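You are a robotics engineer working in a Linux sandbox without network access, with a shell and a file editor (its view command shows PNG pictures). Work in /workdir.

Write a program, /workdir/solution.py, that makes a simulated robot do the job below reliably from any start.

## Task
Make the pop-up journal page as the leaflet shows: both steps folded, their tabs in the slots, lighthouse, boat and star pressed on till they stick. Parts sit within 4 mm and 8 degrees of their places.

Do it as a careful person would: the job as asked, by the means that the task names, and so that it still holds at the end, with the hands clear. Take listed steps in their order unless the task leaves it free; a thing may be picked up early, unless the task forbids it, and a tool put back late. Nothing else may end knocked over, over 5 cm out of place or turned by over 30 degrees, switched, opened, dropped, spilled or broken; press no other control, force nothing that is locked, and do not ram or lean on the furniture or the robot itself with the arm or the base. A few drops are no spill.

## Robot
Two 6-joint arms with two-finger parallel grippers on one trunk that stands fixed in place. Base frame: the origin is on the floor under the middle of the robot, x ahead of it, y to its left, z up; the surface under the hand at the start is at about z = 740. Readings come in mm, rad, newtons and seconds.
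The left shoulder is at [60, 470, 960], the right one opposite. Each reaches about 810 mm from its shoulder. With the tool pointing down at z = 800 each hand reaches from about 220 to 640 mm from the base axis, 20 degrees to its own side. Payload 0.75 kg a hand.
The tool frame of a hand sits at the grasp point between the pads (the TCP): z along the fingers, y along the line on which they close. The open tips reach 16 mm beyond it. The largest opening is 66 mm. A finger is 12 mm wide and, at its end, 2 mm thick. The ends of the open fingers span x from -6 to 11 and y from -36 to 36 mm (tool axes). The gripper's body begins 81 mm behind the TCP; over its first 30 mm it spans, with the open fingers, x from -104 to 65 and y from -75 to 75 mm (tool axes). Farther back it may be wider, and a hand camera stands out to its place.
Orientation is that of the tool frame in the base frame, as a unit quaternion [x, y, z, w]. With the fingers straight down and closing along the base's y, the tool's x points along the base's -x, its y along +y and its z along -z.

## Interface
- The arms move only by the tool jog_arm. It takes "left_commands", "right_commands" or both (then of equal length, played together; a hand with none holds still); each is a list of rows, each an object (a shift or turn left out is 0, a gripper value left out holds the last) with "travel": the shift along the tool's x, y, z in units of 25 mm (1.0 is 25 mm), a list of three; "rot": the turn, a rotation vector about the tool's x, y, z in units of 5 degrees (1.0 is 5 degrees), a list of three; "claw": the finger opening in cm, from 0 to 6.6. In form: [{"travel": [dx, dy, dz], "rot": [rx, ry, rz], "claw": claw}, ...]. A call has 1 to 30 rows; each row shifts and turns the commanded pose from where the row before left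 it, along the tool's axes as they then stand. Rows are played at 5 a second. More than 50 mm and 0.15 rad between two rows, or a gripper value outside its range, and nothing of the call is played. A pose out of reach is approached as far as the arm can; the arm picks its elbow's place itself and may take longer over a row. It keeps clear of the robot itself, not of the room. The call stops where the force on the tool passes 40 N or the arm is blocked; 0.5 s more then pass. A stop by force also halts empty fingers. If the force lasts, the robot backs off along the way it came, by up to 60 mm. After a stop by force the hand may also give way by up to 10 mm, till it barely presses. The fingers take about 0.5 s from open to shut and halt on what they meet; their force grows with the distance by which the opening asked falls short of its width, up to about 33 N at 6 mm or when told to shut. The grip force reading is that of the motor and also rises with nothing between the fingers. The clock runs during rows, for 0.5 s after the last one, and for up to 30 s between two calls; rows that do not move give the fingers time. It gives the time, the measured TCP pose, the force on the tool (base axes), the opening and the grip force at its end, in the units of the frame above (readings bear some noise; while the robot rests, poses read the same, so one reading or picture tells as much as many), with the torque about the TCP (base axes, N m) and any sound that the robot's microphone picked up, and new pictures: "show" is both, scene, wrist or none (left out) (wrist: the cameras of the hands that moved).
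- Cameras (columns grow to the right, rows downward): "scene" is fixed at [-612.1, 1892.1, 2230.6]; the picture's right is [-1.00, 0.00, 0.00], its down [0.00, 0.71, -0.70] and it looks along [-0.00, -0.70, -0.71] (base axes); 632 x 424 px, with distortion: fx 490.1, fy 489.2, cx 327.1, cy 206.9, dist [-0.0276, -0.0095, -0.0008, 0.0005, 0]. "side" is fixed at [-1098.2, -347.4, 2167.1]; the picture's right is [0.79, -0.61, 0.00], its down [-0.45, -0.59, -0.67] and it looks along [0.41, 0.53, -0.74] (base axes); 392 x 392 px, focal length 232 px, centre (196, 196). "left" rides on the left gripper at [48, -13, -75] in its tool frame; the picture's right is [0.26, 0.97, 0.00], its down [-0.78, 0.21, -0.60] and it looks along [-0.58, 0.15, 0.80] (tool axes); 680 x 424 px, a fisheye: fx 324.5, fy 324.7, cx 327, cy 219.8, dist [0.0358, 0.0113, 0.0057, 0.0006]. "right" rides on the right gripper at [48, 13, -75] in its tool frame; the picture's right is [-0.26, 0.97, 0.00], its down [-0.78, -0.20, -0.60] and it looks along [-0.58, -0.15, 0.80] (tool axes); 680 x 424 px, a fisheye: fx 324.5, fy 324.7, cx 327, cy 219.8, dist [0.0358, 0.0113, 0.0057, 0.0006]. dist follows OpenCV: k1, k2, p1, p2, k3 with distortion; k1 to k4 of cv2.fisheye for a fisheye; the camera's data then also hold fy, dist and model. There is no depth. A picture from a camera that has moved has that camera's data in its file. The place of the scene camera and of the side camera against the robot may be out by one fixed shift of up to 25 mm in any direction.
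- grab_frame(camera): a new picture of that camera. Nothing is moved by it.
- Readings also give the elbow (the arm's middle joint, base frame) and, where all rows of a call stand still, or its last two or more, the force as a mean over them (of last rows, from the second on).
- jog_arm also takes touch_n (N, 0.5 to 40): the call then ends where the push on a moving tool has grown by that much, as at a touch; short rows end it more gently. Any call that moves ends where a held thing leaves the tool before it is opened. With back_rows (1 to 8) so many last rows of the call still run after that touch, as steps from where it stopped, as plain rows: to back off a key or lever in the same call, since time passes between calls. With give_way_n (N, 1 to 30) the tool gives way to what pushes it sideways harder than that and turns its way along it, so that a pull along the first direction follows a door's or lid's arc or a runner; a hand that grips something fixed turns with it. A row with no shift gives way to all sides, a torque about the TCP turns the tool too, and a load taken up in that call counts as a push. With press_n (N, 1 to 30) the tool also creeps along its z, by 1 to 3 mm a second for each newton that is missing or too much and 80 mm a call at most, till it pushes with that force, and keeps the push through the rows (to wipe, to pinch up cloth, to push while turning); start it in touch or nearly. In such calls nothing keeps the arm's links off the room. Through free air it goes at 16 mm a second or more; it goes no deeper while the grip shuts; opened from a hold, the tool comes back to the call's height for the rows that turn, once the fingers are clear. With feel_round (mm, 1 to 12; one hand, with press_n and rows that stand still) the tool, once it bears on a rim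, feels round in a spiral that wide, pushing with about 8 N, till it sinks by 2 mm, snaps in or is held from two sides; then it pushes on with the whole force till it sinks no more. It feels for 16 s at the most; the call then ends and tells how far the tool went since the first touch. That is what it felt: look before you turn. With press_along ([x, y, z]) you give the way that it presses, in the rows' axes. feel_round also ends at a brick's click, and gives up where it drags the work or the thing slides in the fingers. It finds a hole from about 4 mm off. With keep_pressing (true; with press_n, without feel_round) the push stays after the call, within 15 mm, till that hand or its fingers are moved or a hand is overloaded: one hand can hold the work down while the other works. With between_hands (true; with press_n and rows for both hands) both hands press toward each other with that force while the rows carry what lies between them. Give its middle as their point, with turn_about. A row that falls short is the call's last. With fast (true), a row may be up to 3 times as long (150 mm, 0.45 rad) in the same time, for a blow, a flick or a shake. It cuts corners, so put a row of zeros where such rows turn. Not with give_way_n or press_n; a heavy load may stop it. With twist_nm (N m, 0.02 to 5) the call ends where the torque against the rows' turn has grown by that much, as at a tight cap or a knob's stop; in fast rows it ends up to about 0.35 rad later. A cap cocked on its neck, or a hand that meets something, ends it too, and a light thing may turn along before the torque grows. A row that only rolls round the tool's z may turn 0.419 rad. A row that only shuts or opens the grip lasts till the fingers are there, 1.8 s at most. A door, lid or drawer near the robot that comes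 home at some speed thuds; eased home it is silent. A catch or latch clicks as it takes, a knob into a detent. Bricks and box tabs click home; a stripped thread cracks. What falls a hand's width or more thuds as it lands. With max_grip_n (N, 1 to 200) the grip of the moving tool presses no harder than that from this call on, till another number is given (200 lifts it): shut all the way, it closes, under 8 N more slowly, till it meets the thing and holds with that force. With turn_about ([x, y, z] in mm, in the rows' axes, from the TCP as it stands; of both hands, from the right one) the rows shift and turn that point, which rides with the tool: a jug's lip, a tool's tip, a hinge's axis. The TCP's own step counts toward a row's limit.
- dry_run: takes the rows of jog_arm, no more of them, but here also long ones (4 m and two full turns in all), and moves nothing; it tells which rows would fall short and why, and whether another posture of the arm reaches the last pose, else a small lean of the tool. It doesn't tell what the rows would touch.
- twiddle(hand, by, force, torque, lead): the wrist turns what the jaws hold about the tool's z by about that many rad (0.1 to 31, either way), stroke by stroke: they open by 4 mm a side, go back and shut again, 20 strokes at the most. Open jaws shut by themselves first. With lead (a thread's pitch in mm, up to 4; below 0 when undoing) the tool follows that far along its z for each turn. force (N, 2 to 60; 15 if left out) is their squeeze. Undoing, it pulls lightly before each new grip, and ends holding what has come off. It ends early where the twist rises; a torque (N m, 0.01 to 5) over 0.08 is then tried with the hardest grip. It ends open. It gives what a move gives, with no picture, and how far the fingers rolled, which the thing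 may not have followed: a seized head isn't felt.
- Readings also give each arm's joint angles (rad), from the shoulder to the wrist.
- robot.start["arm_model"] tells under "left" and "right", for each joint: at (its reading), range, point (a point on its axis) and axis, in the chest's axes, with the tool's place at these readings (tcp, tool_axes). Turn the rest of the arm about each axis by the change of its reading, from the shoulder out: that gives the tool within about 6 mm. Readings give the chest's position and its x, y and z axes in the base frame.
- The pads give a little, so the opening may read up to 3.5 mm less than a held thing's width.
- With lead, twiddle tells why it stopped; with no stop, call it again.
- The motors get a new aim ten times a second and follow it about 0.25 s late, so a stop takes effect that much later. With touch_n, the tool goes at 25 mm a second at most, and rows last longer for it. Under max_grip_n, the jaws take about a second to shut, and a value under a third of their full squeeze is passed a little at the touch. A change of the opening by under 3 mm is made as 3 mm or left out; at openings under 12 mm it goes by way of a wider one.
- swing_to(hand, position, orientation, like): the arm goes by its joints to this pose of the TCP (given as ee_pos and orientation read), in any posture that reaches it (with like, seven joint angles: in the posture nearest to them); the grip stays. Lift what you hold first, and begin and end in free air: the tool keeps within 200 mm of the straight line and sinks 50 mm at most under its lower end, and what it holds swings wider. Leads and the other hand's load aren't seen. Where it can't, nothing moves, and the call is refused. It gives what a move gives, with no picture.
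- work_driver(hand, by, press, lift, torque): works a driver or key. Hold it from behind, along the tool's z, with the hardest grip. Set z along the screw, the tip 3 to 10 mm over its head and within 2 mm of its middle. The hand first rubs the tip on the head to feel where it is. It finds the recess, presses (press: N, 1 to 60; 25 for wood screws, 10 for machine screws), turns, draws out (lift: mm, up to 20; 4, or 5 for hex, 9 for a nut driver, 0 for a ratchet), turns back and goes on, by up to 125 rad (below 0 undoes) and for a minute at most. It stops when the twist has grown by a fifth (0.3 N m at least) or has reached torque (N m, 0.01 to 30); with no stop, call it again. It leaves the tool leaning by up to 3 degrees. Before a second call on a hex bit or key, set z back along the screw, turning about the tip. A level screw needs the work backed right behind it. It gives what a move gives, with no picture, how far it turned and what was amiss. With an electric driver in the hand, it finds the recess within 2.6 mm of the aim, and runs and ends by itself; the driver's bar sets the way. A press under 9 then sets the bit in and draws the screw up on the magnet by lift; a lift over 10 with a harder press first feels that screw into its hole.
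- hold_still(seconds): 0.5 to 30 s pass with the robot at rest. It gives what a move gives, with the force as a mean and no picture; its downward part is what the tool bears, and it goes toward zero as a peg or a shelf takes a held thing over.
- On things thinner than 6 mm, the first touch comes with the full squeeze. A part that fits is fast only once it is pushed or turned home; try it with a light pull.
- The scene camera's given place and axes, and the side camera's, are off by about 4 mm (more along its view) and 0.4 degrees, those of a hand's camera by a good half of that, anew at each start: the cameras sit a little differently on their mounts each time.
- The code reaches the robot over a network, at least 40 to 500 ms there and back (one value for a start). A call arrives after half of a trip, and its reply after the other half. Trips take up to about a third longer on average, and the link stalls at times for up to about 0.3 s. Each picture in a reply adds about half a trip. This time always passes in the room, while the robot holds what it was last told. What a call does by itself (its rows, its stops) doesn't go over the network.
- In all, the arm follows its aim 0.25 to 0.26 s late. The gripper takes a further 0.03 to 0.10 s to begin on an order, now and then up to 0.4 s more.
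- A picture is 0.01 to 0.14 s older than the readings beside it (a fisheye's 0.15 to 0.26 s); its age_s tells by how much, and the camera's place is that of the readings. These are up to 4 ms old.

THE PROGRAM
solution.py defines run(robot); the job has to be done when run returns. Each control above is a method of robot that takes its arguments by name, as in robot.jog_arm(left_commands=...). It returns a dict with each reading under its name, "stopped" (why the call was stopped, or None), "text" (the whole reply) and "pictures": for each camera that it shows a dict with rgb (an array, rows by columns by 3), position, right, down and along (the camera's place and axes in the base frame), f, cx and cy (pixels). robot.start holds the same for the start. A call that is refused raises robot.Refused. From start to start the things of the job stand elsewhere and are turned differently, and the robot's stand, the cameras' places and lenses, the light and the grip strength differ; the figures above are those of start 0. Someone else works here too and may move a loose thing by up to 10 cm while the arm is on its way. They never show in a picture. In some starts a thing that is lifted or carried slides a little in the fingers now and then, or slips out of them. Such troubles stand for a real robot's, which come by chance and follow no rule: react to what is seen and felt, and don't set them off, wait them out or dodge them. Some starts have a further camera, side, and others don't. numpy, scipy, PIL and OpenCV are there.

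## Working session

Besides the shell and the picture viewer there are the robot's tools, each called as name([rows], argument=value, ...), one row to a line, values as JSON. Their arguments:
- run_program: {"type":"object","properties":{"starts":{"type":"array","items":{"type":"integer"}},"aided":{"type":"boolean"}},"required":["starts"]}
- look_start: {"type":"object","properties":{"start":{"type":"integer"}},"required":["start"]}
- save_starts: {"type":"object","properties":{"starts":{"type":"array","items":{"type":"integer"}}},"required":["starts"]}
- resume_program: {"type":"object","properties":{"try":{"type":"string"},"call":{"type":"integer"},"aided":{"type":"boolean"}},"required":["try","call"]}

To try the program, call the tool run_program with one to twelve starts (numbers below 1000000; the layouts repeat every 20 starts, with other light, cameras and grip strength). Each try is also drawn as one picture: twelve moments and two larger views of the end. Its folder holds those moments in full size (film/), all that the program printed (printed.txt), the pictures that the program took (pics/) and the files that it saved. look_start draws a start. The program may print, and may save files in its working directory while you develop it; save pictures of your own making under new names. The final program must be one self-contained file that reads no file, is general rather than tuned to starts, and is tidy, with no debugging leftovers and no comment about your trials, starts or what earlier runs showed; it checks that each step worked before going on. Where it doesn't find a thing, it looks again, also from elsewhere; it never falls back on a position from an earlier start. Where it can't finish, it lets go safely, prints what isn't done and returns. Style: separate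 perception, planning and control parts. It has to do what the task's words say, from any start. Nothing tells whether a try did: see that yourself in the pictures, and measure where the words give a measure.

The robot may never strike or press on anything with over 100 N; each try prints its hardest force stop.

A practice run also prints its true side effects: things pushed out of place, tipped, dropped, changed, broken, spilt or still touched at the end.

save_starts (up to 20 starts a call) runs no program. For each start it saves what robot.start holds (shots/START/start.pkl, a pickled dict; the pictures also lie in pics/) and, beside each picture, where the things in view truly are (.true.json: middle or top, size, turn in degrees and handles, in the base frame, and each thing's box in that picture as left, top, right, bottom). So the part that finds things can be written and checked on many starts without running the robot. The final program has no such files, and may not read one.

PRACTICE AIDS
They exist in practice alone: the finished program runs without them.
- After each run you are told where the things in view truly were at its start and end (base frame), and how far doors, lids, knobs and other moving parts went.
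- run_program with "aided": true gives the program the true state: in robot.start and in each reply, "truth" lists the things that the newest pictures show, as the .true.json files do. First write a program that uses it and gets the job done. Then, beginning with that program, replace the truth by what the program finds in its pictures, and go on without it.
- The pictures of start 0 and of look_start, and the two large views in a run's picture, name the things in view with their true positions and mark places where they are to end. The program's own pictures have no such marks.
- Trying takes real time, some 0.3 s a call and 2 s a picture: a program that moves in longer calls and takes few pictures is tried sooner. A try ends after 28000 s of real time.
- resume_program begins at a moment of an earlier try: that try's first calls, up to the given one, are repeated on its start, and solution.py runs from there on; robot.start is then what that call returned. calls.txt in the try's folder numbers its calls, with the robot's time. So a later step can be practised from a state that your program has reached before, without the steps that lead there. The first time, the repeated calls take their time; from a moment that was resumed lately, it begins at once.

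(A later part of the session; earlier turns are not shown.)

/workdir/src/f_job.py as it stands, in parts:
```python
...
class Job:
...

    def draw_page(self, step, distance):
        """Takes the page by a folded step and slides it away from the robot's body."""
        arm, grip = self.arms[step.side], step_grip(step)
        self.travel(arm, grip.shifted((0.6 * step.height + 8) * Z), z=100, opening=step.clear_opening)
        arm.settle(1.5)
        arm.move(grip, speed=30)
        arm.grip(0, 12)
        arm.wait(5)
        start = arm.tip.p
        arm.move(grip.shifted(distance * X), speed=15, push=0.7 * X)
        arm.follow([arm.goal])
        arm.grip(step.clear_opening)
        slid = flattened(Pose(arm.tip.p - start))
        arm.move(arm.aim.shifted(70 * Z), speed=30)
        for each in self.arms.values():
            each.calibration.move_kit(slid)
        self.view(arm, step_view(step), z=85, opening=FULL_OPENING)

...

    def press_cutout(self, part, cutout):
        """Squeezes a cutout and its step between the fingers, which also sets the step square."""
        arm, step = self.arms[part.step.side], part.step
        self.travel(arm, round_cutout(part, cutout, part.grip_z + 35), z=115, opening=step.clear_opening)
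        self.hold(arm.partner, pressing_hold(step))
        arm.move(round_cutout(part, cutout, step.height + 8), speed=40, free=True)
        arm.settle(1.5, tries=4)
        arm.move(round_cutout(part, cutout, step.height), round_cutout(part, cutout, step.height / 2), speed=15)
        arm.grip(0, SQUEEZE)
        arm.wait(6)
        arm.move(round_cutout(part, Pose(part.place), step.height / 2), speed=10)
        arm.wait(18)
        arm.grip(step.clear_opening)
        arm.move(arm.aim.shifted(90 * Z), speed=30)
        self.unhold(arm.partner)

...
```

run_program(starts=[1,2,6,9,13,5,7,8], aided=true)

```text
start 1: the program ran to its end; ended at 446 s after 223 calls; force stops 0; side effects: none; picture: runs/055_start1/film.png
truly, at the start (base frame, mm): gummed lighthouse cutout middle [302.0, 250.0, 796.0], turned -90.0 degrees; gummed boat cutout middle [300.0, -190.0, 783.0], turned -90.0 degrees; gummed paper star middle [400.0, 250.0, 779.0], turned -90.0 degrees; pop-up page low step back middle [341.0, -22.0, 750.0], turned to 0.1 degrees (shut 90.0, open 0.0); pop-up page middle [252.0, 30.0, 750.0], turned -90.0 degrees; pop-up page low step top middle [386.0, -22.0, 750.0], turned to 0.0 degrees (shut 90.0, open 0.0); pop-up project board middle [330.0, 30.0, 759.0], turned -90.0 degrees; pop-up page tall step back middle [348.0, 88.0, 750.0], turned to 0.1 degrees (shut 90.0, open 0.0); pop-up page low step face middle [431.0, -22.0, 750.0], turned to 0.0 degrees (shut 90.0, open 0.0); pop-up page tall step top middle [393.0, 88.0, 750.0], turned to 0.0 degrees (shut 90.0, open 0.0); pop-up page tall step face middle [438.0, 88.0, 750.0], turned to 0.0 degrees (shut 90.0, open 0.0); cotton cloth middle [498.0, 569.0, 759.0],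 its own corners [[569.0, 681.0, 755.0], [473.0, 645.0, 741.0], [364.0, 637.0, 741.0], [544.0, 463.0, 741.0]], 31% lying open; pop-up leaflet middle [605.0, 30.0, 873.0], turned -90.0 degrees
truly, at the end (base frame, mm): gummed lighthouse cutout middle [304.0, 250.0, 796.0], turned -90.0 degrees; gummed boat cutout middle [301.0, -190.0, 783.0], turned -90.0 degrees; gummed paper star middle [401.0, 250.0, 779.0], turned -90.0 degrees; pop-up page low step face middle [273.0, -25.0, 814.0], turned to 38.5 degrees (shut 90.0, open 0.0); pop-up page low step top middle [313.0, -24.0, 802.0], turned to 59.4 degrees (shut 90.0, open 0.0); pop-up page tall step top middle [317.0, 86.0, 802.0], turned to 93.3 degrees (shut 90.0, open 0.0); pop-up page tall step face middle [296.0, 86.0, 778.0], turned to 87.2 degrees (shut 90.0, open 0.0); pop-up page tall step back middle [334.0, 86.0, 776.0], turned to 84.8 degrees (shut 90.0, open 0.0); pop-up page low step back middle [335.0, -24.0, 769.0], turned to 88.3 degrees (shut 90.0, open 0.0); cotton cloth middle [498.0, 569.0, 759.0], its own corners [[569.0, 681.0, 755.0], [473.0, 645.0, 741.0], [364.0, 637.0, 741.0], [544.0, 463.0, 741.0]], 31% lying open; pop-up page middle [263.0, 27.0, 750.0], turned -89.0 degrees; pop-up project board middle [331.0, 30.0, 759.0], turned -90.0 degrees
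truly, parts that move: pop-up page low step back turns from 90 (shut) to 0 (open) degrees: 0.1 at the start, 0 to 88.5 on the way, 88.3 at the end; pop-up page low step top turns from 90 (shut) to 0 (open) degrees: 0 at the start, 0 to 113.7 on the way, 59.4 at the end; pop-up page tall step back turns from 90 (shut) to 0 (open) degrees: 0.1 at the start, 0 to 133.6 on the way, 84.8 at the end; pop-up page low step face turns from 90 (shut) to 0 (open) degrees: 0 at the start, -6.8 to 110.4 on the way, 38.5 at the end; pop-up page tall step top turns from 90 (shut) to 0 (open) degrees: 0 at the start, 0 to 104.9 on the way, 93.3 at the end; pop-up page tall step face turns from 90 (shut) to 0 (open) degrees: 0 at the start, 0 to 89.9 on the way, 87.2 at the end
Stopped: the tab does not stay in its slot.  Not done: the low step, the lighthouse, the boat, the star.

start 2: the program ran to its end; ended at 508 s after 251 calls; force stops 0; side effects: none; picture: runs/055_start2/film.png
truly, at the start (base frame, mm): gummed lighthouse cutout middle [402.0, 250.0, 796.0], turned -90.0 degrees; gummed boat cutout middle [400.0, -190.0, 783.0], turned -90.0 degrees; gummed paper star middle [500.0, 250.0, 779.0], turned -90.0 degrees; pop-up page middle [352.0, 30.0, 750.0], turned -90.0 degrees; pop-up page low step back middle [441.0, -22.0, 750.0], turned to 0.1 degrees (shut 90.0, open 0.0); pop-up page low step top middle [486.0, -22.0, 750.0], turned to 0.0 degrees (shut 90.0, open 0.0); pop-up project board middle [430.0, 30.0, 759.0], turned -90.0 degrees; pop-up page low step face middle [531.0, -22.0, 750.0], turned to 0.0 degrees (shut 90.0, open 0.0); pop-up page tall step back middle [448.0, 88.0, 750.0], turned to 0.1 degrees (shut 90.0,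 open 0.0); pop-up page tall step top middle [493.0, 88.0, 750.0], turned to 0.0 degrees (shut 90.0, open 0.0); pop-up page tall step face middle [538.0, 88.0, 750.0], turned to 0.0 degrees (shut 90.0, open 0.0); pop-up leaflet middle [705.0, 30.0, 873.0], turned -90.0 degrees
truly, at the end (base frame, mm): gummed lighthouse cutout middle [370.0, 88.0, 784.0], turned -90.0 degrees; gummed boat cutout middle [401.0, -190.0, 783.0], turned -90.0 degrees; gummed paper star middle [501.0, 250.0, 779.0], turned -90.0 degrees; pop-up page tall step top middle [411.0, 88.0, 802.0], turned to 95.6 degrees (shut 90.0, open 0.0); pop-up page tall step face middle [389.0, 88.0, 778.0], turned to 84.9 degrees (shut 90.0, open 0.0); pop-up page low step top middle [399.0, -22.0, 789.0], turned to 93.1 degrees (shut 90.0, open 0.0); pop-up page tall step back middle [426.0, 88.0, 776.0], turned to 81.9 degrees (shut 90.0, open 0.0); pop-up page low step face middle [372.0, -22.0, 771.0], turned to 88.2 degrees (shut 90.0, open 0.0); pop-up page low step back middle [423.0, -22.0, 769.0], turned to 85.5 degrees (shut 90.0, open 0.0); cotton cloth middle [598.0, 569.0, 759.0], its own corners [[670.0, 681.0, 755.0], [573.0, 645.0, 741.0], [464.0, 637.0, 741.0], [644.0, 463.0, 741.0]], 31% lying open; pop-up page middle [352.0, 30.0, 750.0], turned -90.0 degrees; pop-up project board middle [431.0, 30.0, 759.0], turned -90.0 degrees
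truly, parts that move: pop-up page low step back turns from 90 (shut) to 0 (open) degrees: 0.1 at the start, 0 to 89.8 on the way, 85.5 at the end; pop-up page low step top turns from 90 (shut) to 0 (open) degrees: 0 at the start, 0 to 113.4 on the way, 93.1 at the end; pop-up page low step face turns from 90 (shut) to 0 (open) degrees: 0 at the start, -8.2 to 111.4 on the way, 88.2 at the end; pop-up page tall step back turns from 90 (shut) to 0 (open) degrees: 0.1 at the start, 0 to 131.1 on the way, 81.9 at the end; pop-up page tall step top turns from 90 (shut) to 0 (open) degrees: 0 at the start, 0 to 106.7 on the way, 95.6 at the end; pop-up page tall step face turns from 90 (shut) to 0 (open) degrees: 0 at the start, -1.2 to 92.2 on the way, 84.9 at the end
Stopped: the lighthouse does not stand at its step.  Not done: the lighthouse, the boat, the star.

start 6: the program ran to its end; ended at 984 s after 442 calls; force stops 0; side effects: none; picture: runs/055_start6/film.png
truly, at the start (base frame, mm): gummed lighthouse cutout middle [352.0, 200.0, 796.0], turned -90.0 degrees; gummed boat cutout middle [350.0, -240.0, 783.0], turned -90.0 degrees; gummed paper star middle [450.0, 200.0, 779.0], turned -90.0 degrees; pop-up page low step back middle [391.0, -72.0, 750.0], turned to 0.1 degrees (shut 90.0, open 0.0); pop-up page middle [302.0, -20.0, 750.0], turned -90.0 degrees; pop-up page low step top middle [436.0, -72.0, 750.0], turned to 0.0 degrees (shut 90.0, open 0.0); pop-up project board middle [380.0, -20.0, 759.0], turned -90.0 degrees; pop-up page tall step back middle [398.0, 38.0, 750.0], turned to 0.1 degrees (shut 90.0, open 0.0); pop-up page low step face middle [481.0, -72.0, 750.0], turned to 0.0 degrees (shut 90.0, open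 0.0); pop-up page tall step top middle [443.0, 38.0, 750.0], turned to 0.0 degrees (shut 90.0, open 0.0); pop-up page tall step face middle [488.0, 38.0, 750.0], turned to 0.0 degrees (shut 90.0, open 0.0); pop-up leaflet middle [655.0, -20.0, 873.0], turned -90.0 degrees
truly, at the end (base frame, mm): gummed lighthouse cutout middle [336.0, 46.0, 798.0], turned -90.0 degrees; gummed boat cutout middle [322.0, -61.0, 785.0], turned -90.0 degrees; gummed paper star middle [276.0, 52.0, 752.0], turned -91.0 degrees; pop-up page tall step top middle [357.0, 47.0, 803.0], turned to 88.5 degrees (shut 90.0, open 0.0); pop-up page tall step face middle [338.0, 47.0, 778.0], turned to 92.2 degrees (shut 90.0, open 0.0); pop-up page tall step back middle [376.0, 47.0, 776.0], turned to 89.3 degrees (shut 90.0, open 0.0); pop-up page low step top middle [350.0, -63.0, 788.0], turned to 92.1 degrees (shut 90.0, open 0.0); pop-up page low step face middle [324.0, -63.0, 769.0], turned to 89.2 degrees (shut 90.0, open 0.0); pop-up page low step back middle [375.0, -63.0, 769.0], turned to 88.0 degrees (shut 90.0, open 0.0); cotton cloth middle [548.0, 519.0, 759.0], its own corners [[619.0, 631.0, 755.0], [523.0, 595.0, 741.0], [414.0, 587.0, 741.0], [594.0, 413.0, 741.0]], 31% lying open; pop-up page middle [305.0, -11.0, 750.0], turned -90.0 degrees; pop-up project board middle [382.0, -18.0, 759.0], turned -90.0 degrees
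truly, parts that move: pop-up page low step back turns from 90 (shut) to 0 (open) degrees: 0.1 at the start, 0 to 89.1 on the way, 88 at the end; pop-up page low step top turns from 90 (shut) to 0 (open) degrees: 0 at the start, 0 to 109.2 on the way, 92.1 at the end; pop-up page tall step back turns from 90 (shut) to 0 (open) degrees: 0.1 at the start, 0 to 137.8 on the way, 89.3 at the end; pop-up page low step face turns from 90 (shut) to 0 (open) degrees: 0 at the start, -5.2 to 114.5 on the way, 89.2 at the end; pop-up page tall step top turns from 90 (shut) to 0 (open) degrees: 0 at the start, 0 to 107.9 on the way, 88.5 at the end; pop-up page tall step face turns from 90 (shut) to 0 (open) degrees: 0 at the start, -1 to 92.4 on the way, 92.2 at the end
The lighthouse sits 3.1 mm and 2.4 degrees off its place.
The boat sits 1.9 mm and 1.0 degrees off its place.
The star sits 1.5 mm and 0.4 degrees off its place.
The page is done.

start 9: the program ran to its end; ended at 358 s after 173 calls; force stops 0; side effects: none; picture: runs/055_start9/film.png
truly, at the start (base frame, mm): gummed lighthouse cutout middle [302.0, 150.0, 796.0], turned -90.0 degrees; gummed boat cutout middle [300.0, -290.0, 783.0], turned -90.0 degrees; gummed paper star middle [400.0, 150.0, 779.0], turned -90.0 degrees; pop-up page low step back middle [341.0, -122.0, 750.0], turned to 0.1 degrees (shut 90.0, open 0.0); pop-up page low step top middle [386.0, -122.0, 750.0], turned to 0.0 degrees (shut 90.0, open 0.0); pop-up page low step face middle [431.0, -122.0, 750.0], turned to 0.0 degrees (shut 90.0, open 0.0); pop-up page tall step back middle [348.0, -12.0, 750.0], turned to 0.1 degrees (shut 90.0, open 0.0); pop-up page tall step top middle [393.0, -12.0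, 750.0], turned to 0.0 degrees (shut 90.0, open 0.0); pop-up project board middle [330.0, -70.0, 759.0], turned -90.0 degrees; pop-up page middle [252.0, -70.0, 750.0], turned -90.0 degrees; pop-up page tall step face middle [438.0, -12.0, 750.0], turned to 0.0 degrees (shut 90.0, open 0.0); pop-up leaflet middle [608.0, -65.0, 873.0], turned -90.0 degrees
truly, at the end (base frame, mm): gummed lighthouse cutout middle [305.0, 150.0, 796.0], turned -90.0 degrees; gummed boat cutout middle [302.0, -290.0, 783.0], turned -90.0 degrees; gummed paper star middle [402.0, 150.0, 779.0], turned -90.0 degrees; pop-up page tall step face middle [287.0, -11.0, 829.0], turned to -14.3 degrees (shut 90.0, open 0.0); pop-up page tall step top middle [325.0, -10.0, 806.0], turned to 87.8 degrees (shut 90.0, open 0.0); pop-up page tall step back middle [334.0, -10.0, 774.0], turned to 69.8 degrees (shut 90.0, open 0.0); cotton cloth middle [498.0, 469.0, 759.0], its own corners [[570.0, 581.0, 755.0], [473.0, 545.0, 741.0], [364.0, 537.0, 741.0], [544.0, 363.0, 741.0]], 31% lying open; pop-up page low step back middle [346.0, -120.0, 750.0], turned to 0.0 degrees (shut 90.0, open 0.0); pop-up page low step top middle [391.0, -119.0, 750.0], turned to 0.0 degrees (shut 90.0, open 0.0); pop-up page low step face middle [436.0, -118.0, 750.0], turned to 0.0 degrees (shut 90.0, open 0.0); pop-up page middle [256.0, -69.0, 750.0], turned -89.0 degrees; pop-up project board middle [332.0, -70.0, 759.0], turned -90.0 degrees
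truly, parts that move: pop-up page low step back turns from 90 (shut) to 0 (open) degrees: 0.1 at the start, 0 to 0.1 on the way, 0 at the end; pop-up page low step top turns from 90 (shut) to 0 (open) degrees: 0 at the start, 0 to 0 on the way, 0 at the end; pop-up page low step face turns from 90 (shut) to 0 (open) degrees: 0 at the start, 0 to 0 on the way, 0 at the end; pop-up page tall step back turns from 90 (shut) to 0 (open) degrees: 0.1 at the start, 0 to 133.5 on the way, 69.8 at the end; pop-up page tall step top turns from 90 (shut) to 0 (open) degrees: 0 at the start, 0 to 145.5 on the way, 87.8 at the end; pop-up page tall step face turns from 90 (shut) to 0 (open) degrees: 0 at the start, -55.9 to 80.5 on the way, -14.3 at the end
Stopped: the tab does not stay in its slot.  Not done: the tall step, the low step, the lighthouse, the boat, the star.

start 13: the program ran to its end; ended at 471 s after 237 calls; force stops 0; side effects: none; picture: runs/055_start13/film.png
truly, at the start (base frame, mm): gummed lighthouse cutout middle [402.0, 200.0, 796.0], turned -90.0 degrees; gummed boat cutout middle [400.0, -240.0, 783.0], turned -90.0 degrees; gummed paper star middle [500.0, 200.0, 779.0], turned -90.0 degrees; pop-up page low step back middle [441.0, -72.0, 750.0], turned to 0.1 degrees (shut 90.0, open 0.0); pop-up page low step top middle [486.0, -72.0, 750.0], turned to 0.0 degrees (shut 90.0, open 0.0); pop-up page middle [352.0, -20.0, 750.0], turned -90.0 degrees; pop-up project board middle [430.0, -20.0, 759.0], turned -90.0 degrees; pop-up page low step face middle [531.0, -72.0, 750.0], turned to 0.0 degrees (shut 90.0, open 0.0); pop-up page tall step back middle [448.0, 38.0, 750.0], turned to 0.1 degrees (shut 90.0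, open 0.0); pop-up page tall step top middle [493.0, 38.0, 750.0], turned to 0.0 degrees (shut 90.0, open 0.0); pop-up page tall step face middle [538.0, 38.0, 750.0], turned to 0.0 degrees (shut 90.0, open 0.0); pop-up leaflet middle [712.0, -14.0, 873.0], turned -91.0 degrees
truly, at the end (base frame, mm): gummed lighthouse cutout middle [405.0, 200.0, 796.0], turned -90.0 degrees; gummed boat cutout middle [402.0, -240.0, 783.0], turned -90.0 degrees; gummed paper star middle [502.0, 200.0, 779.0], turned -90.0 degrees; pop-up page low step face middle [368.0, -71.0, 818.0], turned to 39.7 degrees (shut 90.0, open 0.0); pop-up page tall step top middle [407.0, 39.0, 802.0], turned to 89.5 degrees (shut 90.0, open 0.0); pop-up page low step top middle [407.0, -71.0, 803.0], turned to 57.9 degrees (shut 90.0, open 0.0); pop-up page tall step face middle [387.0, 39.0, 777.0], turned to 89.6 degrees (shut 90.0, open 0.0); pop-up page tall step back middle [425.0, 39.0, 776.0], turned to 89.6 degrees (shut 90.0, open 0.0); pop-up page low step back middle [427.0, -71.0, 769.0], turned to 85.9 degrees (shut 90.0, open 0.0); cotton cloth middle [598.0, 519.0, 759.0], its own corners [[670.0, 631.0, 755.0], [573.0, 595.0, 741.0], [464.0, 587.0, 741.0], [644.0, 413.0, 741.0]], 31% lying open; pop-up page middle [355.0, -19.0, 750.0], turned -90.0 degrees; pop-up project board middle [432.0, -20.0, 759.0], turned -90.0 degrees
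truly, parts that move: pop-up page low step back turns from 90 (shut) to 0 (open) degrees: 0.1 at the start, 0 to 89.8 on the way, 85.9 at the end; pop-up page low step top turns from 90 (shut) to 0 (open) degrees: 0 at the start, 0 to 110.9 on the way, 57.9 at the end; pop-up page low step face turns from 90 (shut) to 0 (open) degrees: 0 at the start, -6.2 to 110.5 on the way, 39.7 at the end; pop-up page tall step back turns from 90 (shut) to 0 (open) degrees: 0.1 at the start, 0 to 134.1 on the way, 89.6 at the end; pop-up page tall step top turns from 90 (shut) to 0 (open) degrees: 0 at the start, 0 to 105.6 on the way, 89.5 at the end; pop-up page tall step face turns from 90 (shut) to 0 (open) degrees: 0 at the start, -1.3 to 90.6 on the way, 89.6 at the end
Stopped: the tab does not stay in its slot.  Not done: the low step, the lighthouse, the boat, the star.

start 5: the program ran to its end; ended at 571 s after 254 calls; force stops 0; side effects: none; picture: runs/055_start5/film.png
truly, at the start (base frame, mm): gummed lighthouse cutout middle [302.0, 250.0, 796.0], turned -90.0 degrees; gummed boat cutout middle [300.0, -190.0, 783.0], turned -90.0 degrees; gummed paper star middle [400.0, 250.0, 779.0], turned -90.0 degrees; pop-up page low step back middle [341.0, -22.0, 750.0], turned to 0.1 degrees (shut 90.0, open 0.0); pop-up page middle [252.0, 30.0, 750.0], turned -90.0 degrees; pop-up project board middle [330.0, 30.0, 759.0], turned -90.0 degrees; pop-up page low step top middle [386.0, -22.0, 750.0], turned to 0.0 degrees (shut 90.0, open 0.0); pop-up page tall step back middle [348.0, 88.0, 750.0], turned to 0.1 degrees (shut 90.0, open 0.0); pop-up page low step face middle [431.0, -22.0, 750.0], turned to 0.0 degrees (shut 90.0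, open 0.0); pop-up page tall step top middle [393.0, 88.0, 750.0], turned to 0.0 degrees (shut 90.0, open 0.0); pop-up page tall step face middle [438.0, 88.0, 750.0], turned to 0.0 degrees (shut 90.0, open 0.0); pop-up leaflet middle [610.0, 19.0, 873.0], turned -91.0 degrees; cotton cloth middle [498.0, 569.0, 759.0], its own corners [[570.0, 681.0, 755.0], [473.0, 645.0, 741.0], [364.0, 637.0, 741.0], [544.0, 463.0, 741.0]], 31% lying open
truly, at the end (base frame, mm): gummed lighthouse cutout middle [311.0, 90.0, 785.0], turned -88.0 degrees; gummed boat cutout middle [301.0, -189.0, 783.0], turned -90.0 degrees; gummed paper star middle [401.0, 250.0, 779.0], turned -90.0 degrees; pop-up page tall step top middle [350.0, 88.0, 803.0], turned to 91.1 degrees (shut 90.0, open 0.0); pop-up page tall step face middle [330.0, 88.0, 778.0], turned to 89.4 degrees (shut 90.0, open 0.0); pop-up page low step top middle [344.0, -22.0, 788.0], turned to 90.6 degrees (shut 90.0, open 0.0); pop-up page tall step back middle [367.0, 89.0, 776.0], turned to 86.9 degrees (shut 90.0, open 0.0); pop-up page low step face middle [318.0, -23.0, 770.0], turned to 90.9 degrees (shut 90.0, open 0.0); pop-up page low step back middle [370.0, -21.0, 769.0], turned to 88.3 degrees (shut 90.0, open 0.0); cotton cloth middle [498.0, 569.0, 759.0], its own corners [[570.0, 681.0, 755.0], [473.0, 645.0, 741.0], [364.0, 637.0, 741.0], [544.0, 463.0, 741.0]], 31% lying open; pop-up project board middle [331.0, 31.0, 759.0], turned -90.0 degrees; pop-up page middle [298.0, 29.0, 750.0], turned -88.0 degrees
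truly, parts that move: pop-up page low step back turns from 90 (shut) to 0 (open) degrees: 0.1 at the start, 0 to 89.6 on the way, 88.3 at the end; pop-up page low step top turns from 90 (shut) to 0 (open) degrees: 0 at the start, 0 to 106.5 on the way, 90.6 at the end; pop-up page tall step back turns from 90 (shut) to 0 (open) degrees: 0.1 at the start, -0 to 131.6 on the way, 86.9 at the end; pop-up page low step face turns from 90 (shut) to 0 (open) degrees: 0 at the start, -5.4 to 110.4 on the way, 90.9 at the end; pop-up page tall step top turns from 90 (shut) to 0 (open) degrees: 0 at the start, 0 to 104.3 on the way, 91.1 at the end; pop-up page tall step face turns from 90 (shut) to 0 (open) degrees: 0 at the start, 0 to 93.8 on the way, 89.4 at the end
Stopped: the lighthouse does not stand at its step.  Not done: the lighthouse, the boat, the star.

start 7: the program ran to its end; ended at 796 s after 395 calls; force stops 0; side effects: none; picture: runs/055_start7/film.png
truly, at the start (base frame, mm): gummed lighthouse cutout middle [402.0, 250.0, 796.0], turned -90.0 degrees; gummed boat cutout middle [400.0, -190.0, 783.0], turned -90.0 degrees; gummed paper star middle [500.0, 250.0, 779.0], turned -90.0 degrees; pop-up page middle [352.0, 30.0, 750.0], turned -90.0 degrees; pop-up page low step back middle [441.0, -22.0, 750.0], turned to 0.1 degrees (shut 90.0, open 0.0); pop-up project board middle [430.0, 30.0, 759.0], turned -90.0 degrees; pop-up page low step top middle [486.0, -22.0, 750.0], turned to 0.0 degrees (shut 90.0, open 0.0); pop-up page tall step back middle [448.0, 88.0, 750.0], turned to 0.1 degrees (shut 90.0, open 0.0); pop-up page tall step top middle [493.0, 88.0, 750.0], turned to 0.0 degrees (shut 90.0, open 0.0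); pop-up page low step face middle [531.0, -22.0, 750.0], turned to 0.0 degrees (shut 90.0, open 0.0); pop-up page tall step face middle [538.0, 88.0, 750.0], turned to 0.0 degrees (shut 90.0, open 0.0); cotton cloth middle [598.0, 569.0, 759.0], its own corners [[670.0, 681.0, 755.0], [573.0, 645.0, 741.0], [464.0, 637.0, 741.0], [644.0, 463.0, 741.0]], 31% lying open
truly, at the end (base frame, mm): gummed lighthouse cutout middle [382.0, 91.0, 798.0], turned -88.0 degrees; gummed boat cutout middle [373.0, -18.0, 785.0], turned -88.0 degrees; gummed paper star middle [322.0, 93.0, 752.0], turned -88.0 degrees; pop-up page tall step top middle [403.0, 93.0, 802.0], turned to 90.8 degrees (shut 90.0, open 0.0); pop-up page tall step face middle [384.0, 92.0, 776.0], turned to 89.9 degrees (shut 90.0, open 0.0); pop-up page tall step back middle [422.0, 93.0, 776.0], turned to 89.3 degrees (shut 90.0, open 0.0); pop-up page low step top middle [401.0, -18.0, 788.0], turned to 91.1 degrees (shut 90.0, open 0.0); pop-up page low step face middle [375.0, -19.0, 769.0], turned to 90.1 degrees (shut 90.0, open 0.0); pop-up page low step back middle [426.0, -17.0, 769.0], turned to 88.9 degrees (shut 90.0, open 0.0); cotton cloth middle [598.0, 569.0, 759.0], its own corners [[670.0, 681.0, 755.0], [573.0, 645.0, 741.0], [464.0, 637.0, 741.0], [644.0, 463.0, 741.0]], 31% lying open; pop-up page middle [354.0, 33.0, 750.0], turned -88.0 degrees; pop-up project board middle [432.0, 30.0, 759.0], turned -90.0 degrees
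truly, parts that move: pop-up page low step back turns from 90 (shut) to 0 (open) degrees: 0.1 at the start, 0 to 89.6 on the way, 88.9 at the end; pop-up page low step top turns from 90 (shut) to 0 (open) degrees: 0 at the start, 0 to 108.6 on the way, 91.1 at the end; pop-up page tall step back turns from 90 (shut) to 0 (open) degrees: 0.1 at the start, 0 to 134 on the way, 89.3 at the end; pop-up page tall step top turns from 90 (shut) to 0 (open) degrees: 0 at the start, 0 to 107 on the way, 90.8 at the end; pop-up page low step face turns from 90 (shut) to 0 (open) degrees: 0 at the start, -8 to 111.7 on the way, 90.1 at the end; pop-up page tall step face turns from 90 (shut) to 0 (open) degrees: 0 at the start, -0.7 to 92.7 on the way, 89.9 at the end
The lighthouse sits 2.7 mm and 2.7 degrees off its place.
The boat sits 0.7 mm and 0.3 degrees off its place.
The star sits 1.2 mm and 0.2 degrees off its place.
The page is done.

start 8: the program ran to its end; ended at 452 s after 210 calls; force stops 0; side effects: none; picture: runs/055_start8/film.png
truly, at the start (base frame, mm): gummed lighthouse cutout middle [302.0, 250.0, 796.0], turned -90.0 degrees; gummed boat cutout middle [300.0, -190.0, 783.0], turned -90.0 degrees; gummed paper star middle [400.0, 250.0, 779.0], turned -90.0 degrees; pop-up page low step back middle [341.0, -22.0, 750.0], turned to 0.1 degrees (shut 90.0, open 0.0); pop-up page middle [252.0, 30.0, 750.0], turned -90.0 degrees; pop-up page low step top middle [386.0, -22.0, 750.0], turned to 0.0 degrees (shut 90.0, open 0.0); pop-up project board middle [330.0, 30.0, 759.0], turned -90.0 degrees; pop-up page low step face middle [431.0, -22.0, 750.0], turned to 0.0 degrees (shut 90.0, open 0.0); pop-up page tall step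 top middle [393.0, 88.0, 750.0], turned to 0.0 degrees (shut 90.0, open 0.0); pop-up page tall step face middle [438.0, 88.0, 750.0], turned to 0.0 degrees (shut 90.0, open 0.0); pop-up page tall step back middle [348.0, 88.0, 750.0], turned to 0.1 degrees (shut 90.0, open 0.0); cotton cloth middle [498.0, 569.0, 759.0], its own corners [[570.0, 681.0, 755.0], [473.0, 645.0, 741.0], [364.0, 637.0, 741.0], [544.0, 463.0, 741.0]], 31% lying open; pop-up leaflet middle [612.0, 7.0, 873.0], turned -92.0 degrees
truly, at the end (base frame, mm): gummed lighthouse cutout middle [304.0, 250.0, 796.0], turned -90.0 degrees; gummed boat cutout middle [301.0, -190.0, 783.0], turned -90.0 degrees; gummed paper star middle [401.0, 250.0, 779.0], turned -90.0 degrees; pop-up page low step face middle [277.0, -21.0, 820.0], turned to 39.8 degrees (shut 90.0, open 0.0); pop-up page tall step top middle [315.0, 89.0, 803.0], turned to 92.4 degrees (shut 90.0, open 0.0); pop-up page low step top middle [316.0, -21.0, 804.0], turned to 59.0 degrees (shut 90.0, open 0.0); pop-up page tall step face middle [294.0, 89.0, 778.0], turned to 88.0 degrees (shut 90.0, open 0.0); pop-up page tall step back middle [332.0, 89.0, 776.0], turned to 85.4 degrees (shut 90.0, open 0.0); pop-up page low step back middle [333.0, -21.0, 769.0], turned to 82.1 degrees (shut 90.0, open 0.0); cotton cloth middle [498.0, 569.0, 759.0], its own corners [[570.0, 681.0, 755.0], [473.0, 645.0, 741.0], [364.0, 637.0, 741.0], [544.0, 463.0, 741.0]], 31% lying open; pop-up page middle [260.0, 31.0, 750.0], turned -89.0 degrees; pop-up project board middle [331.0, 30.0, 759.0], turned -90.0 degrees
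truly, parts that move: pop-up page low step back turns from 90 (shut) to 0 (open) degrees: 0.1 at the start, 0 to 88.5 on the way, 82.1 at the end; pop-up page low step top turns from 90 (shut) to 0 (open) degrees: 0 at the start, 0 to 112.4 on the way, 59 at the end; pop-up page low step face turns from 90 (shut) to 0 (open) degrees: 0 at the start, -7.6 to 109.4 on the way, 39.8 at the end; pop-up page tall step top turns from 90 (shut) to 0 (open) degrees: 0 at the start, 0 to 103.9 on the way, 92.4 at the end; pop-up page tall step face turns from 90 (shut) to 0 (open) degrees: 0 at the start, 0 to 97.6 on the way, 88 at the end; pop-up page tall step back turns from 90 (shut) to 0 (open) degrees: 0.1 at the start, 0 to 133.7 on the way, 85.4 at the end
Stopped: the tab does not stay in its slot.  Not done: the low step, the lighthouse, the boat, the star.
```

```bash
cd /workdir && cat > dev/t.sh <<'EOF'
#!/bin/bash
# tuck lines: dev/t.sh RUNDIR
grep 'tuck_in\|^SEE \(latch\|push\)' /workdir/runs/$1/notes.txt | grep -v checkpoint | sed -E 's/ pg[-0-9,]+//; s/tuck_in:[0-9]+ //; s/^#//' | grep -v '^[0-9]* . \[[-0-9 ]* \(1[0-3][0-9]\|[89][0-9]\)\] m' | cut -c1-100
EOF
chmod +x dev/t.sh; echo ==1; dev/t.sh 055_start1 | head -32;  echo ==9; dev/t.sh 055_start9 | head -26; echo ==7;  dev/t.sh 055_start7
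```

```text
==1
SEE push_over tall [47 50 29] 0.83 true [45 53 27]
SEE push_over tall [68 50 34] 1.0 true [68 51 32]
80 l [36 68 16] m [-1.5 0.5 -1.4] w 65.9 [98 90 48] tab [-4.3 1.1]
81 l [49 69 29] m [-0.8 1 -1.9] w 45.5 [89 90 76] tab [19.3 0.1]
82 l [49 69 29] m [-0.3 1 -1.6] w 44.9 [89 90 78] tab [20.6 0 ]
83 l [49 69 30] m [-0.2 0.6 -1.2] w 65.9 [88 91 57] tab [3.9 8.3]
SEE latch tall [101 78 90] 0.34 true [69 54 36]
SEE latch tall [68 54 37] 0.9 true [69 54 36]
93 l [39 71 14] m [0.7 2.7 -2.6] w 65.9 [94 92 51] tab [-0.2 2.6]
94 l [50 70 29] m [0.7 1.9 -2.4] w 42.4 [90 88 86] tab [26.6 0 ]
95 l [51 70 29] m [1 2 -2] w 42.4 [89 88 86] tab [27 0.4]
96 l [52 70 20] m [2.6 2.3 -0.4] w 42.4 [87 91 87] tab [29.4 -0 ]
97 l [52 70 18] m [2.1 2.5 -0.5] w 42.1 [86 91 87] tab [30.1 -0.2]
98 l [53 70 18] m [1.8 2.2 -0.3] w 42.1 [85 92 86] tab [30.6 -0.2]
99 l [53 70 16] m [1.3 1.5 -1 ] w 42.0 [84 94 85] tab [31 -0.7] click
100 l [54 69 16] m [1.6 0.9 -0.7] w 66.0 [84 94 85] tab [31 -0.7]
SEE latch tall [85 93 84] 0.69 true [84 94 85]
SEE push_over low [82 24 48] 0.71 true [83 59 26]
171 r [42 -62 18] m [4 0.2 -0.1] w 65.9 [83 104 41] tab [-3.1 1.5]
172 r [43 -63 23] m [0.9 -0.7 -2 ] w 59.6 [86 96 63] tab [3.9 0.3]
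173 r [44 -63 23] m [1.1 -0.7 -1.7] w 59.2 [86 95 65] tab [4.8 0.2]
174 r [44 -62 25] m [1.3 0.4 0 ] w 66.0 [86 93 58] tab [-0.4 5.3]
SEE latch low [84 95 87] 0.41 true [85 59 38]
SEE latch low [84 24 49] 0.7 true [85 59 38]
183 r [41 -62 19] m [3.1 0.2 0.7] w 66.0 [85 102 40] tab [-4.9 2 ]
184 r [42 -63 24] m [-0.5 -0.7 -1.1] w 59.6 [88 94 62] tab [1.7 0.3]
185 r [42 -63 24] m [-0.2 -0.6 -0.9] w 59.2 [88 93 63] tab [2.5 0.3]
186 r [43 -62 26] m [1 -0.5 0.6] w 66.0 [87 92 58] tab [-1.4 5.2]
SEE latch low [84 94 87] 0.48 true [86 59 38]
SEE latch low [84 24 50] 0.75 true [86 59 38]
195 r [41 -61 19] m [2.8 0.6 0.9] w 66.0 [86 102 40] tab [-5.2 2 ]
196 r [42 -62 22] m [-0.9 0.1 -3.1] w 61.2 [88 100 42] tab [-5.3 0.4]
==9
SEE push_over tall [45 55 20] 0.81 true [44 56 20]
SEE push_over tall [69 56 22] 0.87 true [69 56 21]
80 l [37 65 18] m [-1.4 -2.6 0.9] w 66.0 [98 101 26] tab [-11.2 0.6]
81 l [50 69 31] m [0.5 0.7 -0.1] w 44.7 [89 116 16] tab [-4.2 0.7]
82 l [51 69 31] m [1 0.6 0.4] w 42.3 [90 117 12] tab [-5.4 0.7]
84 r [8 -52 4] m [3.5 4.5 0.5] w 0.0 [90 123 0] tab [-6.3 0.9]
85 l [50 69 20] m [0.1 1.1 -0.2] w 41.4 [96 134 -26] tab [-8.7 1 ]
86 l [51 68 19] m [0.4 -0.5 0.3] w 41.7 [96 136 -28] tab [-7.9 0.9]
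87 l [51 67 19] m [-0.2 -0.7 1.2] w 41.7 [96 136 -28] tab [-7.8 0.9]
88 l [52 67 18] m [-0.3 -1.3 1.2] w 41.7 [97 138 -34] tab [-7.5 0.9]
89 l [53 67 17] m [-0.1 -1.4 1.2] w 41.7 [97 140 -38] tab [-7.1 0.9]
90 l [53 66 17] m [-0.4 -1.7 1.9] w 41.7 [97 141 -39] tab [-6.7 1 ]
91 l [54 66 16] m [-0.5 -2 1.9] w 41.7 [99 143 -45] tab [-6.4 1 ]
92 l [54 66 15] m [-0.9 -2.3 2.1] w 42.0 [101 145 -49] tab [-6.4 1.1]
93 l [55 66 15] m [-1.3 -2.3 2.8] w 42.0 [101 146 -51] tab [-6.1 1 ]
94 l [55 66 15] m [-1 -2.5 2.8] w 65.7 [109 130 -44] tab [-17.2 0.9]
SEE latch tall [69 109 91] 0.29 true [70 88 -9]
SEE latch tall [69 88 -7] 0.72 true [70 88 -9]
104 l [36 68 16] m [-2.4 -0.4 -1 ] w 66.0 [102 113 -4] tab [-17.2 0.9]
105 l [48 67 30] m [-1.5 -0.6 -0.8] w 41.1 [96 118 -6] tab [-13.9 5.5]
106 l [48 67 31] m [-1.1 -1.4 -0.1] w 41.1 [95 118 -6] tab [-13.8 6.7]
107 l [49 67 21] m [-0.6 -1 0.9] w 41.1 [100 130 -28] tab [-12.6 0.9]
108 l [50 66 20] m [-0.2 -1.8 1.4] w 41.4 [100 132 -30] tab [-11.4 0.9]
109 l [51 65 21] m [-0.4 -2.7 2.5] w 41.1 [99 133 -29] tab [-10.8 0.9]
110 l [51 65 20] m [-0.9 -2.6 3.2] w 41.1 [99 133 -31] tab [-10.8 1 ]
111 l [52 65 18] m [-1 -2.5 2.4] w 41.4 [101 136 -38] tab [-10.7 0.9]
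==7
SEE push_over tall [46 52 25] 0.78 true [45 55 24]
SEE push_over tall [68 50 33] 0.97 true [69 50 32]
79 l [38 68 15] m [0.4 0.2 -1.5] w 65.9 [95 92 49] tab [-1.5 2.4]
80 l [51 70 29] m [2 2.3 -2.5] w 40.2 [90 87 93] tab [31.4 0.4]
81 l [53 70 30] m [3.6 2.2 -1.5] w 40.6 [88 87 92] tab [31.1 2 ]
82 l [54 71 19] m [4 3.3 -1.1] w 40.6 [86 93 88] tab [33 -1] click
83 l [53 73 17] m [3.4 4.5 -2.9] w 65.9 [86 93 88] tab [33 -1]
SEE latch tall [88 91 90] 0.72 true [86 93 88]
SEE push_over low [86 22 48] 0.75 true [87 57 30]
141 r [40 -62 19] m [2.5 0 0.5] w 65.9 [87 98 47] tab [-3.7 2 ]
143 l [-3 78 3] m [3.1 -3.1 0.3] w 0.0 [90 87 86] tab [13.5 1.5]
144 r [44 -63 24] m [1.3 -0.9 -1.1] w 55.8 [90 87 87] tab [13.8 1.6]
145 r [44 -63 24] m [1.3 -0.9 -0.8] w 55.8 [90 86 87] tab [13.6 1.9]
146 r [45 -61 16] m [2.3 0.5 1.7] w 55.8 [87 91 86] tab [15.9 -0.1]
147 r [45 -62 15] m [1.5 0.5 1.7] w 55.8 [87 91 86] tab [15.9 -0.1]
148 r [45 -62 14] m [0.7 0.3 2.2] w 55.8 [87 91 86] tab [15.9 -0.1]
149 r [45 -62 12] m [-0 0.4 1.1] w 55.8 [87 91 87] tab [16.4 -0.2]
150 r [45 -61 10] m [-0.7 0.9 -0.3] w 55.4 [87 91 88] tab [17.2 -0.3]
151 r [46 -61 8] m [-0.8 1.2 -1.4] w 55.4 [87 92 88] tab [18 -0.7] click
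152 r [46 -61 8] m [-0.3 1.1 -1.4] w 65.9 [87 92 88] tab [18 -0.7]
SEE latch low [87 91 87] 1.0 true [87 92 88]
```

```bash
cd /workdir && for s in 2 5 6 7; do echo == $s; grep -A200 'checkpoint mount_cutout.lighthouse' runs/055_start$s/notes.txt | grep 'SEE\|stand_cutout\|shear\|aim_cutout' | grep -v checkpoint | sed -E 's/ pg[-0-9,]+//; s/:[0-9]+ / /; s/^#//; s/_cutout//' | head -18 | awk '/^[0-9]+ aim/{l=$0;next}{if(l!="")print l; l=""; print}' | cut -c1-110; done
```

```text
== 2
SEE find ligh [54.9 217 45.5] 0.1 sh 0.78 err [1.9 -2 0.3] 0.1
229 aim l [37 59 76] m [-0.1 1 -1.4] w 1.0 [20.6 58.2 5.6] yaw -1.0 tilt 76 [82 96 85]
SEE aim ligh [31.7 58.5 51.6] -0.4 sh 0.86 err [-0.3 0.5 0.4] 0.6
230 stand l [42 60 73] m [1.1 1.4 -0.2] w 1.0 [26.4 58.2 2.4] yaw -1.0 tilt 77 [82 96 85]
231 stand l [41 59 74] m [0.2 0.3 1 ] w 1.0 [25.4 57.2 3.4] yaw -1.0 tilt 77 [82 96 85]
232 stand l [42 58 71] m [-0.2 -0.7 1.3] w 1.0 [24.6 56.2 0.6] yaw -1.0 tilt 76 [82 96 85]
233 shear_off l [44 56 70] m [2 -2.3 0.7] w 6.0 [16.7 57 3.9] yaw -3.0 tilt 67 [82 96 85]
234 shear_off l [41 60 59] m [-0.9 1.3 -4.2] w 6.0 [14.9 58.3 0.3] yaw -1.0 tilt 66 [82 96 85]
235 shear_off l [39 61 57] m [-3 2.9 -6.6] w 24.2 [-15.8 58 0.6] yaw 0.0 tilt 44 [82 96 85]
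236 shear_off l [43 59 108] m [0.7 0.2 -1.4] w 24.2 [-15.8 58 0.6] yaw 0.0 tilt 44 [82 96 85]
SEE view ligh [17.7 56.6 49.5] 2.4 sh 0.35 err [-0.3 -1.4 16.3] 2.4
SEE view ligh [17.7 59.5 49.4] -1.6 sh 0.34 err [-0.3 1.5 16.2] -1.6
== 5
SEE find ligh [24.6 219.1 45.4] -2.8 sh 0.86 err [9.8 -2.5 0.2] -0.8
233 aim l [29 58 78] m [0.7 0.2 -0.5] w 1.1 [21.1 58.1 6.5] yaw 0.0 tilt 84 [87 91 90]
SEE aim ligh [26.8 58.9 53.7] 0.2 sh 0.77 err [0.8 0.7 0.5] 0.2
234 stand l [32 56 74] m [0.3 -0.7 -0.7] w 1.1 [25.1 57.1 2.5] yaw -1.0 tilt 84 [87 91 90]
235 stand l [34 57 72] m [0.8 -0.3 0.8] w 1.1 [25.3 57.1 0.6] yaw -1.0 tilt 83 [87 91 90]
236 shear_off l [35 58 70] m [1.8 0.7 -1.2] w 6.4 [17.7 59.6 0.6] yaw -3.0 tilt 76 [87 91 89]
237 shear_off l [34 61 62] m [0.7 3.4 -3.4] w 6.4 [16.9 59.7 -0.2] yaw -3.0 tilt 75 [87 91 89]
238 shear_off l [33 61 60] m [-0.5 4.2 -4.9] w 24.4 [7.5 59.1 -0 ] yaw 0.0 tilt 64 [87 91 89]
239 shear_off l [36 59 112] m [3.3 1.5 0.4] w 24.4 [-17.5 60.5 0.4] yaw 0.0 tilt 46 [87 91 89]
SEE view ligh [16.9 59.8 48.2] -1.2 sh 0.42 err [1.8 -0.7 14 ] -1.2
== 6
SEE find ligh [52.1 216.9 45.3] 0.2 sh 0.86 err [1.1 -2.1 0.1] 0.2
189 aim l [28 57 79] m [-0 -0.7 -0.2] w 0.9 [21.1 58.1 6.5] yaw -1.0 tilt 84 [87 91 88]
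SEE aim ligh [25.5 58.5 53.7] -0.2 sh 0.79 err [-0.5 0.5 0.5] 0.8
190 stand l [32 56 76] m [-0.1 0.2 -0.2] w 0.9 [25.1 58.1 2.5] yaw -1.0 tilt 84 [87 91 88]
191 stand l [33 55 74] m [0.3 -1.3 1.3] w 0.9 [26.9 56.1 0.4] yaw -1.0 tilt 85 [87 91 88]
192 shear_off l [33 55 73] m [0 -1.3 0.2] w 7.8 [24.6 56.1 -0.2] yaw -1.0 tilt 81 [87 91 88]
193 shear_off l [32 58 63] m [-1.3 2 -3.1] w 7.8 [24.6 56.1 -0.2] yaw -1.0 tilt 81 [87 91 88]
194 shear_off l [30 59 62] m [-2.6 2.8 -4.5] w 23.8 [23.8 56 -0.1] yaw 0.0 tilt 80 [87 91 88]
195 shear_off l [33 58 112] m [0.3 1.4 -0.7] w 23.8 [23.8 56 -0.1] yaw 0.0 tilt 80 [87 91 88]
SEE view ligh [34.6 56.2 46.6] 0.4 sh 0.85 err [2.6 0.2 0.4] 0.4
SEE view ligh [34.2 56.3 47.3] 0.6 sh 0.88 err [2.2 -0.2 0.1] 0.6
SEE view ligh [33.6 56.2 47.2] 0.5 sh 0.88 err [3.6 0.2 -0 ] 0.5
SEE view ligh [33 56.3 47.2] 0.3 sh 0.87 err [3 0.3 -0 ] 0.3
== 7
SEE find ligh [55.4 216.9 45.5] 0.0 sh 0.78 err [4.4 -4.1 0.3] 0.0
182 aim l [29 57 77] m [-0.3 -0.7 1 ] w 1.2 [19.3 56 7.6] yaw 0.0 tilt 83 [86 92 88]
SEE aim ligh [26.6 56.8 54.8] 0.3 sh 0.85 err [1.6 0.8 0.6] 0.3
183 stand l [32 59 72] m [-1.3 0.4 -0.6] w 1.2 [22.3 58 2.6] yaw 0.0 tilt 83 [86 92 88]
184 stand l [34 57 73] m [1.1 -0.8 0 ] w 1.2 [25.3 57 2.6] yaw 0.0 tilt 83 [86 92 88]
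185 stand l [36 57 70] m [1.2 -1.1 0.8] w 1.2 [26.3 57 0.6] yaw 0.0 tilt 83 [86 92 88]
186 shear_off l [36 57 70] m [1.1 -1.3 0.5] w 6.2 [23.8 56.1 -0.1] yaw -1.0 tilt 80 [86 92 88]
187 shear_off l [32 61 59] m [-2.1 2.8 -4.1] w 6.2 [23.6 57.1 -0.2] yaw -1.0 tilt 81 [86 92 88]
188 shear_off l [31 62 57] m [-3 4.4 -6.4] w 24.2 [22.2 57 0.2] yaw 0.0 tilt 78 [86 92 88]
189 shear_off l [35 61 109] m [0.7 3 -0.5] w 24.2 [22.2 57 0.2] yaw 0.0 tilt 78 [86 92 88]
```

```bash
cd /workdir && for s in 1 5; do grep 'draw_page' runs/055_start$s/notes.txt | sed -E 's/:[0-9]+ / /; s/^#//; s/draw_page //; s/ tab.*//' | cut -c1-100 | awk 'NR>2 && NR<13'; done; grep 'press_cutout' runs/055_start7/notes.txt | grep -v checkp | sed -E 's/ pg[-0-9,]+//; s/:[0-9]+ / /; s/^#//; s/press_cutout //' | cut -c1-100 | awk 'NR>3 && NR<13'
```

```text
112 l [50 42 59] m [-0.9 -0.7 -0.9] w 60.0 pg253,31,1 [84 94 85]
113 l [52 42 21] m [0.7 -0.9 -0.1] w 60.0 pg253,31,1 [84 94 85]
114 l [51 44 18] m [0.5 0.5 -2.3] w 39.4 pg251,30,2 [85 94 88]
115 l [51 44 18] m [0.5 0.5 -2.3] w 39.4 pg251,30,2 [85 94 88]
116 l [61 43 21] m [3.4 0.4 0.6] w 39.4 pg261,29,2 [85 94 88]
117 l [61 43 21] m [3.5 0.3 0.6] w 39.4 pg261,29,2 [85 94 88]
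118 l [60 44 21] m [2.7 0.6 0.5] w 60.4 pg261,29,2 [85 94 88]
119 l [59 43 92] m [1.9 0 1.5] w 60.4 pg261,29,2 [85 94 88]
120 l [50 135 85] m [0.3 1.6 0.5] w 66.0 pg261,29,2 [85 94 88]
121 l [50 135 85] m [0.3 1.7 0.4] w 66.0 pg261,29,2 [85 94 88]
96 l [49 43 58] m [-2.3 -0.2 -2.5] w 60.1 pg252,33,1 [87 92 88]
97 l [53 42 61] m [2.4 -1 1.4] w 60.1 pg252,33,1 [87 92 88]
98 l [51 43 59] m [0.3 -0.1 -1 ] w 60.1 pg252,33,1 [87 92 88]
99 l [49 43 21] m [-2.3 -0.1 0.6] w 60.1 pg252,33,1 [87 92 88]
100 l [47 43 20] m [-3.5 0.3 -0.8] w 39.2 pg247,31,2 [87 91 90]
101 l [47 43 20] m [-3.5 0.2 -0.8] w 39.2 pg247,31,2 [87 91 90]
102 l [64 45 22] m [1.8 2.2 1.4] w 39.2 pg264,33,3 [87 91 90]
103 l [64 45 21] m [1.6 2.2 0.5] w 39.2 pg264,33,3 [87 91 90]
104 l [63 44 21] m [1.3 1 0.4] w 60.3 pg264,33,3 [87 91 90]
105 l [63 46 92] m [1.3 2.7 1.6] w 60.3 pg264,33,3 [87 91 90]
204 l [55 59 60] m [-0.5 0.9 -0 ] w 60.1 [24 57 0.1] yaw 0.0 tilt 79 [86 92 88]
205 l [52 56 26] m [-0.7 -1.7 -0.3] w 60.1 [24 57 0.1] yaw 0.0 tilt 79 [86 92 88]
206 l [52 57 25] m [-0.3 -0.8 -1 ] w 40.6 [31 57 0.2] yaw 0.0 tilt 90 [89 92 89]
207 l [52 57 25] m [-0.3 -0.6 -1 ] w 40.6 [31 57 0.2] yaw 0.0 tilt 90 [89 92 89]
208 l [51 58 25] m [2 0.1 -0.8] w 40.6 [31 57 0.2] yaw 0.0 tilt 90 [89 92 89]
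209 l [51 58 25] m [1.7 0.4 -0.7] w 40.6 [31 56.5 0.2] yaw 0.0 tilt 90 [89 92 89]
210 l [48 58 24] m [-1.9 -0.4 -1.9] w 59.7 [31 57.5 0.2] yaw 0.0 tilt 90 [89 92 89]
211 l [48 56 116] m [-1.6 -2.3 0.2] w 59.7 [32 57.5 0.2] yaw 0.0 tilt 90 [89 92 89]
219 l [-35 55 115] m [-0.8 -1.6 0.3] w 65.5 [32 56.5 0.2] yaw 0.0 tilt 90 [89 92 89]
```

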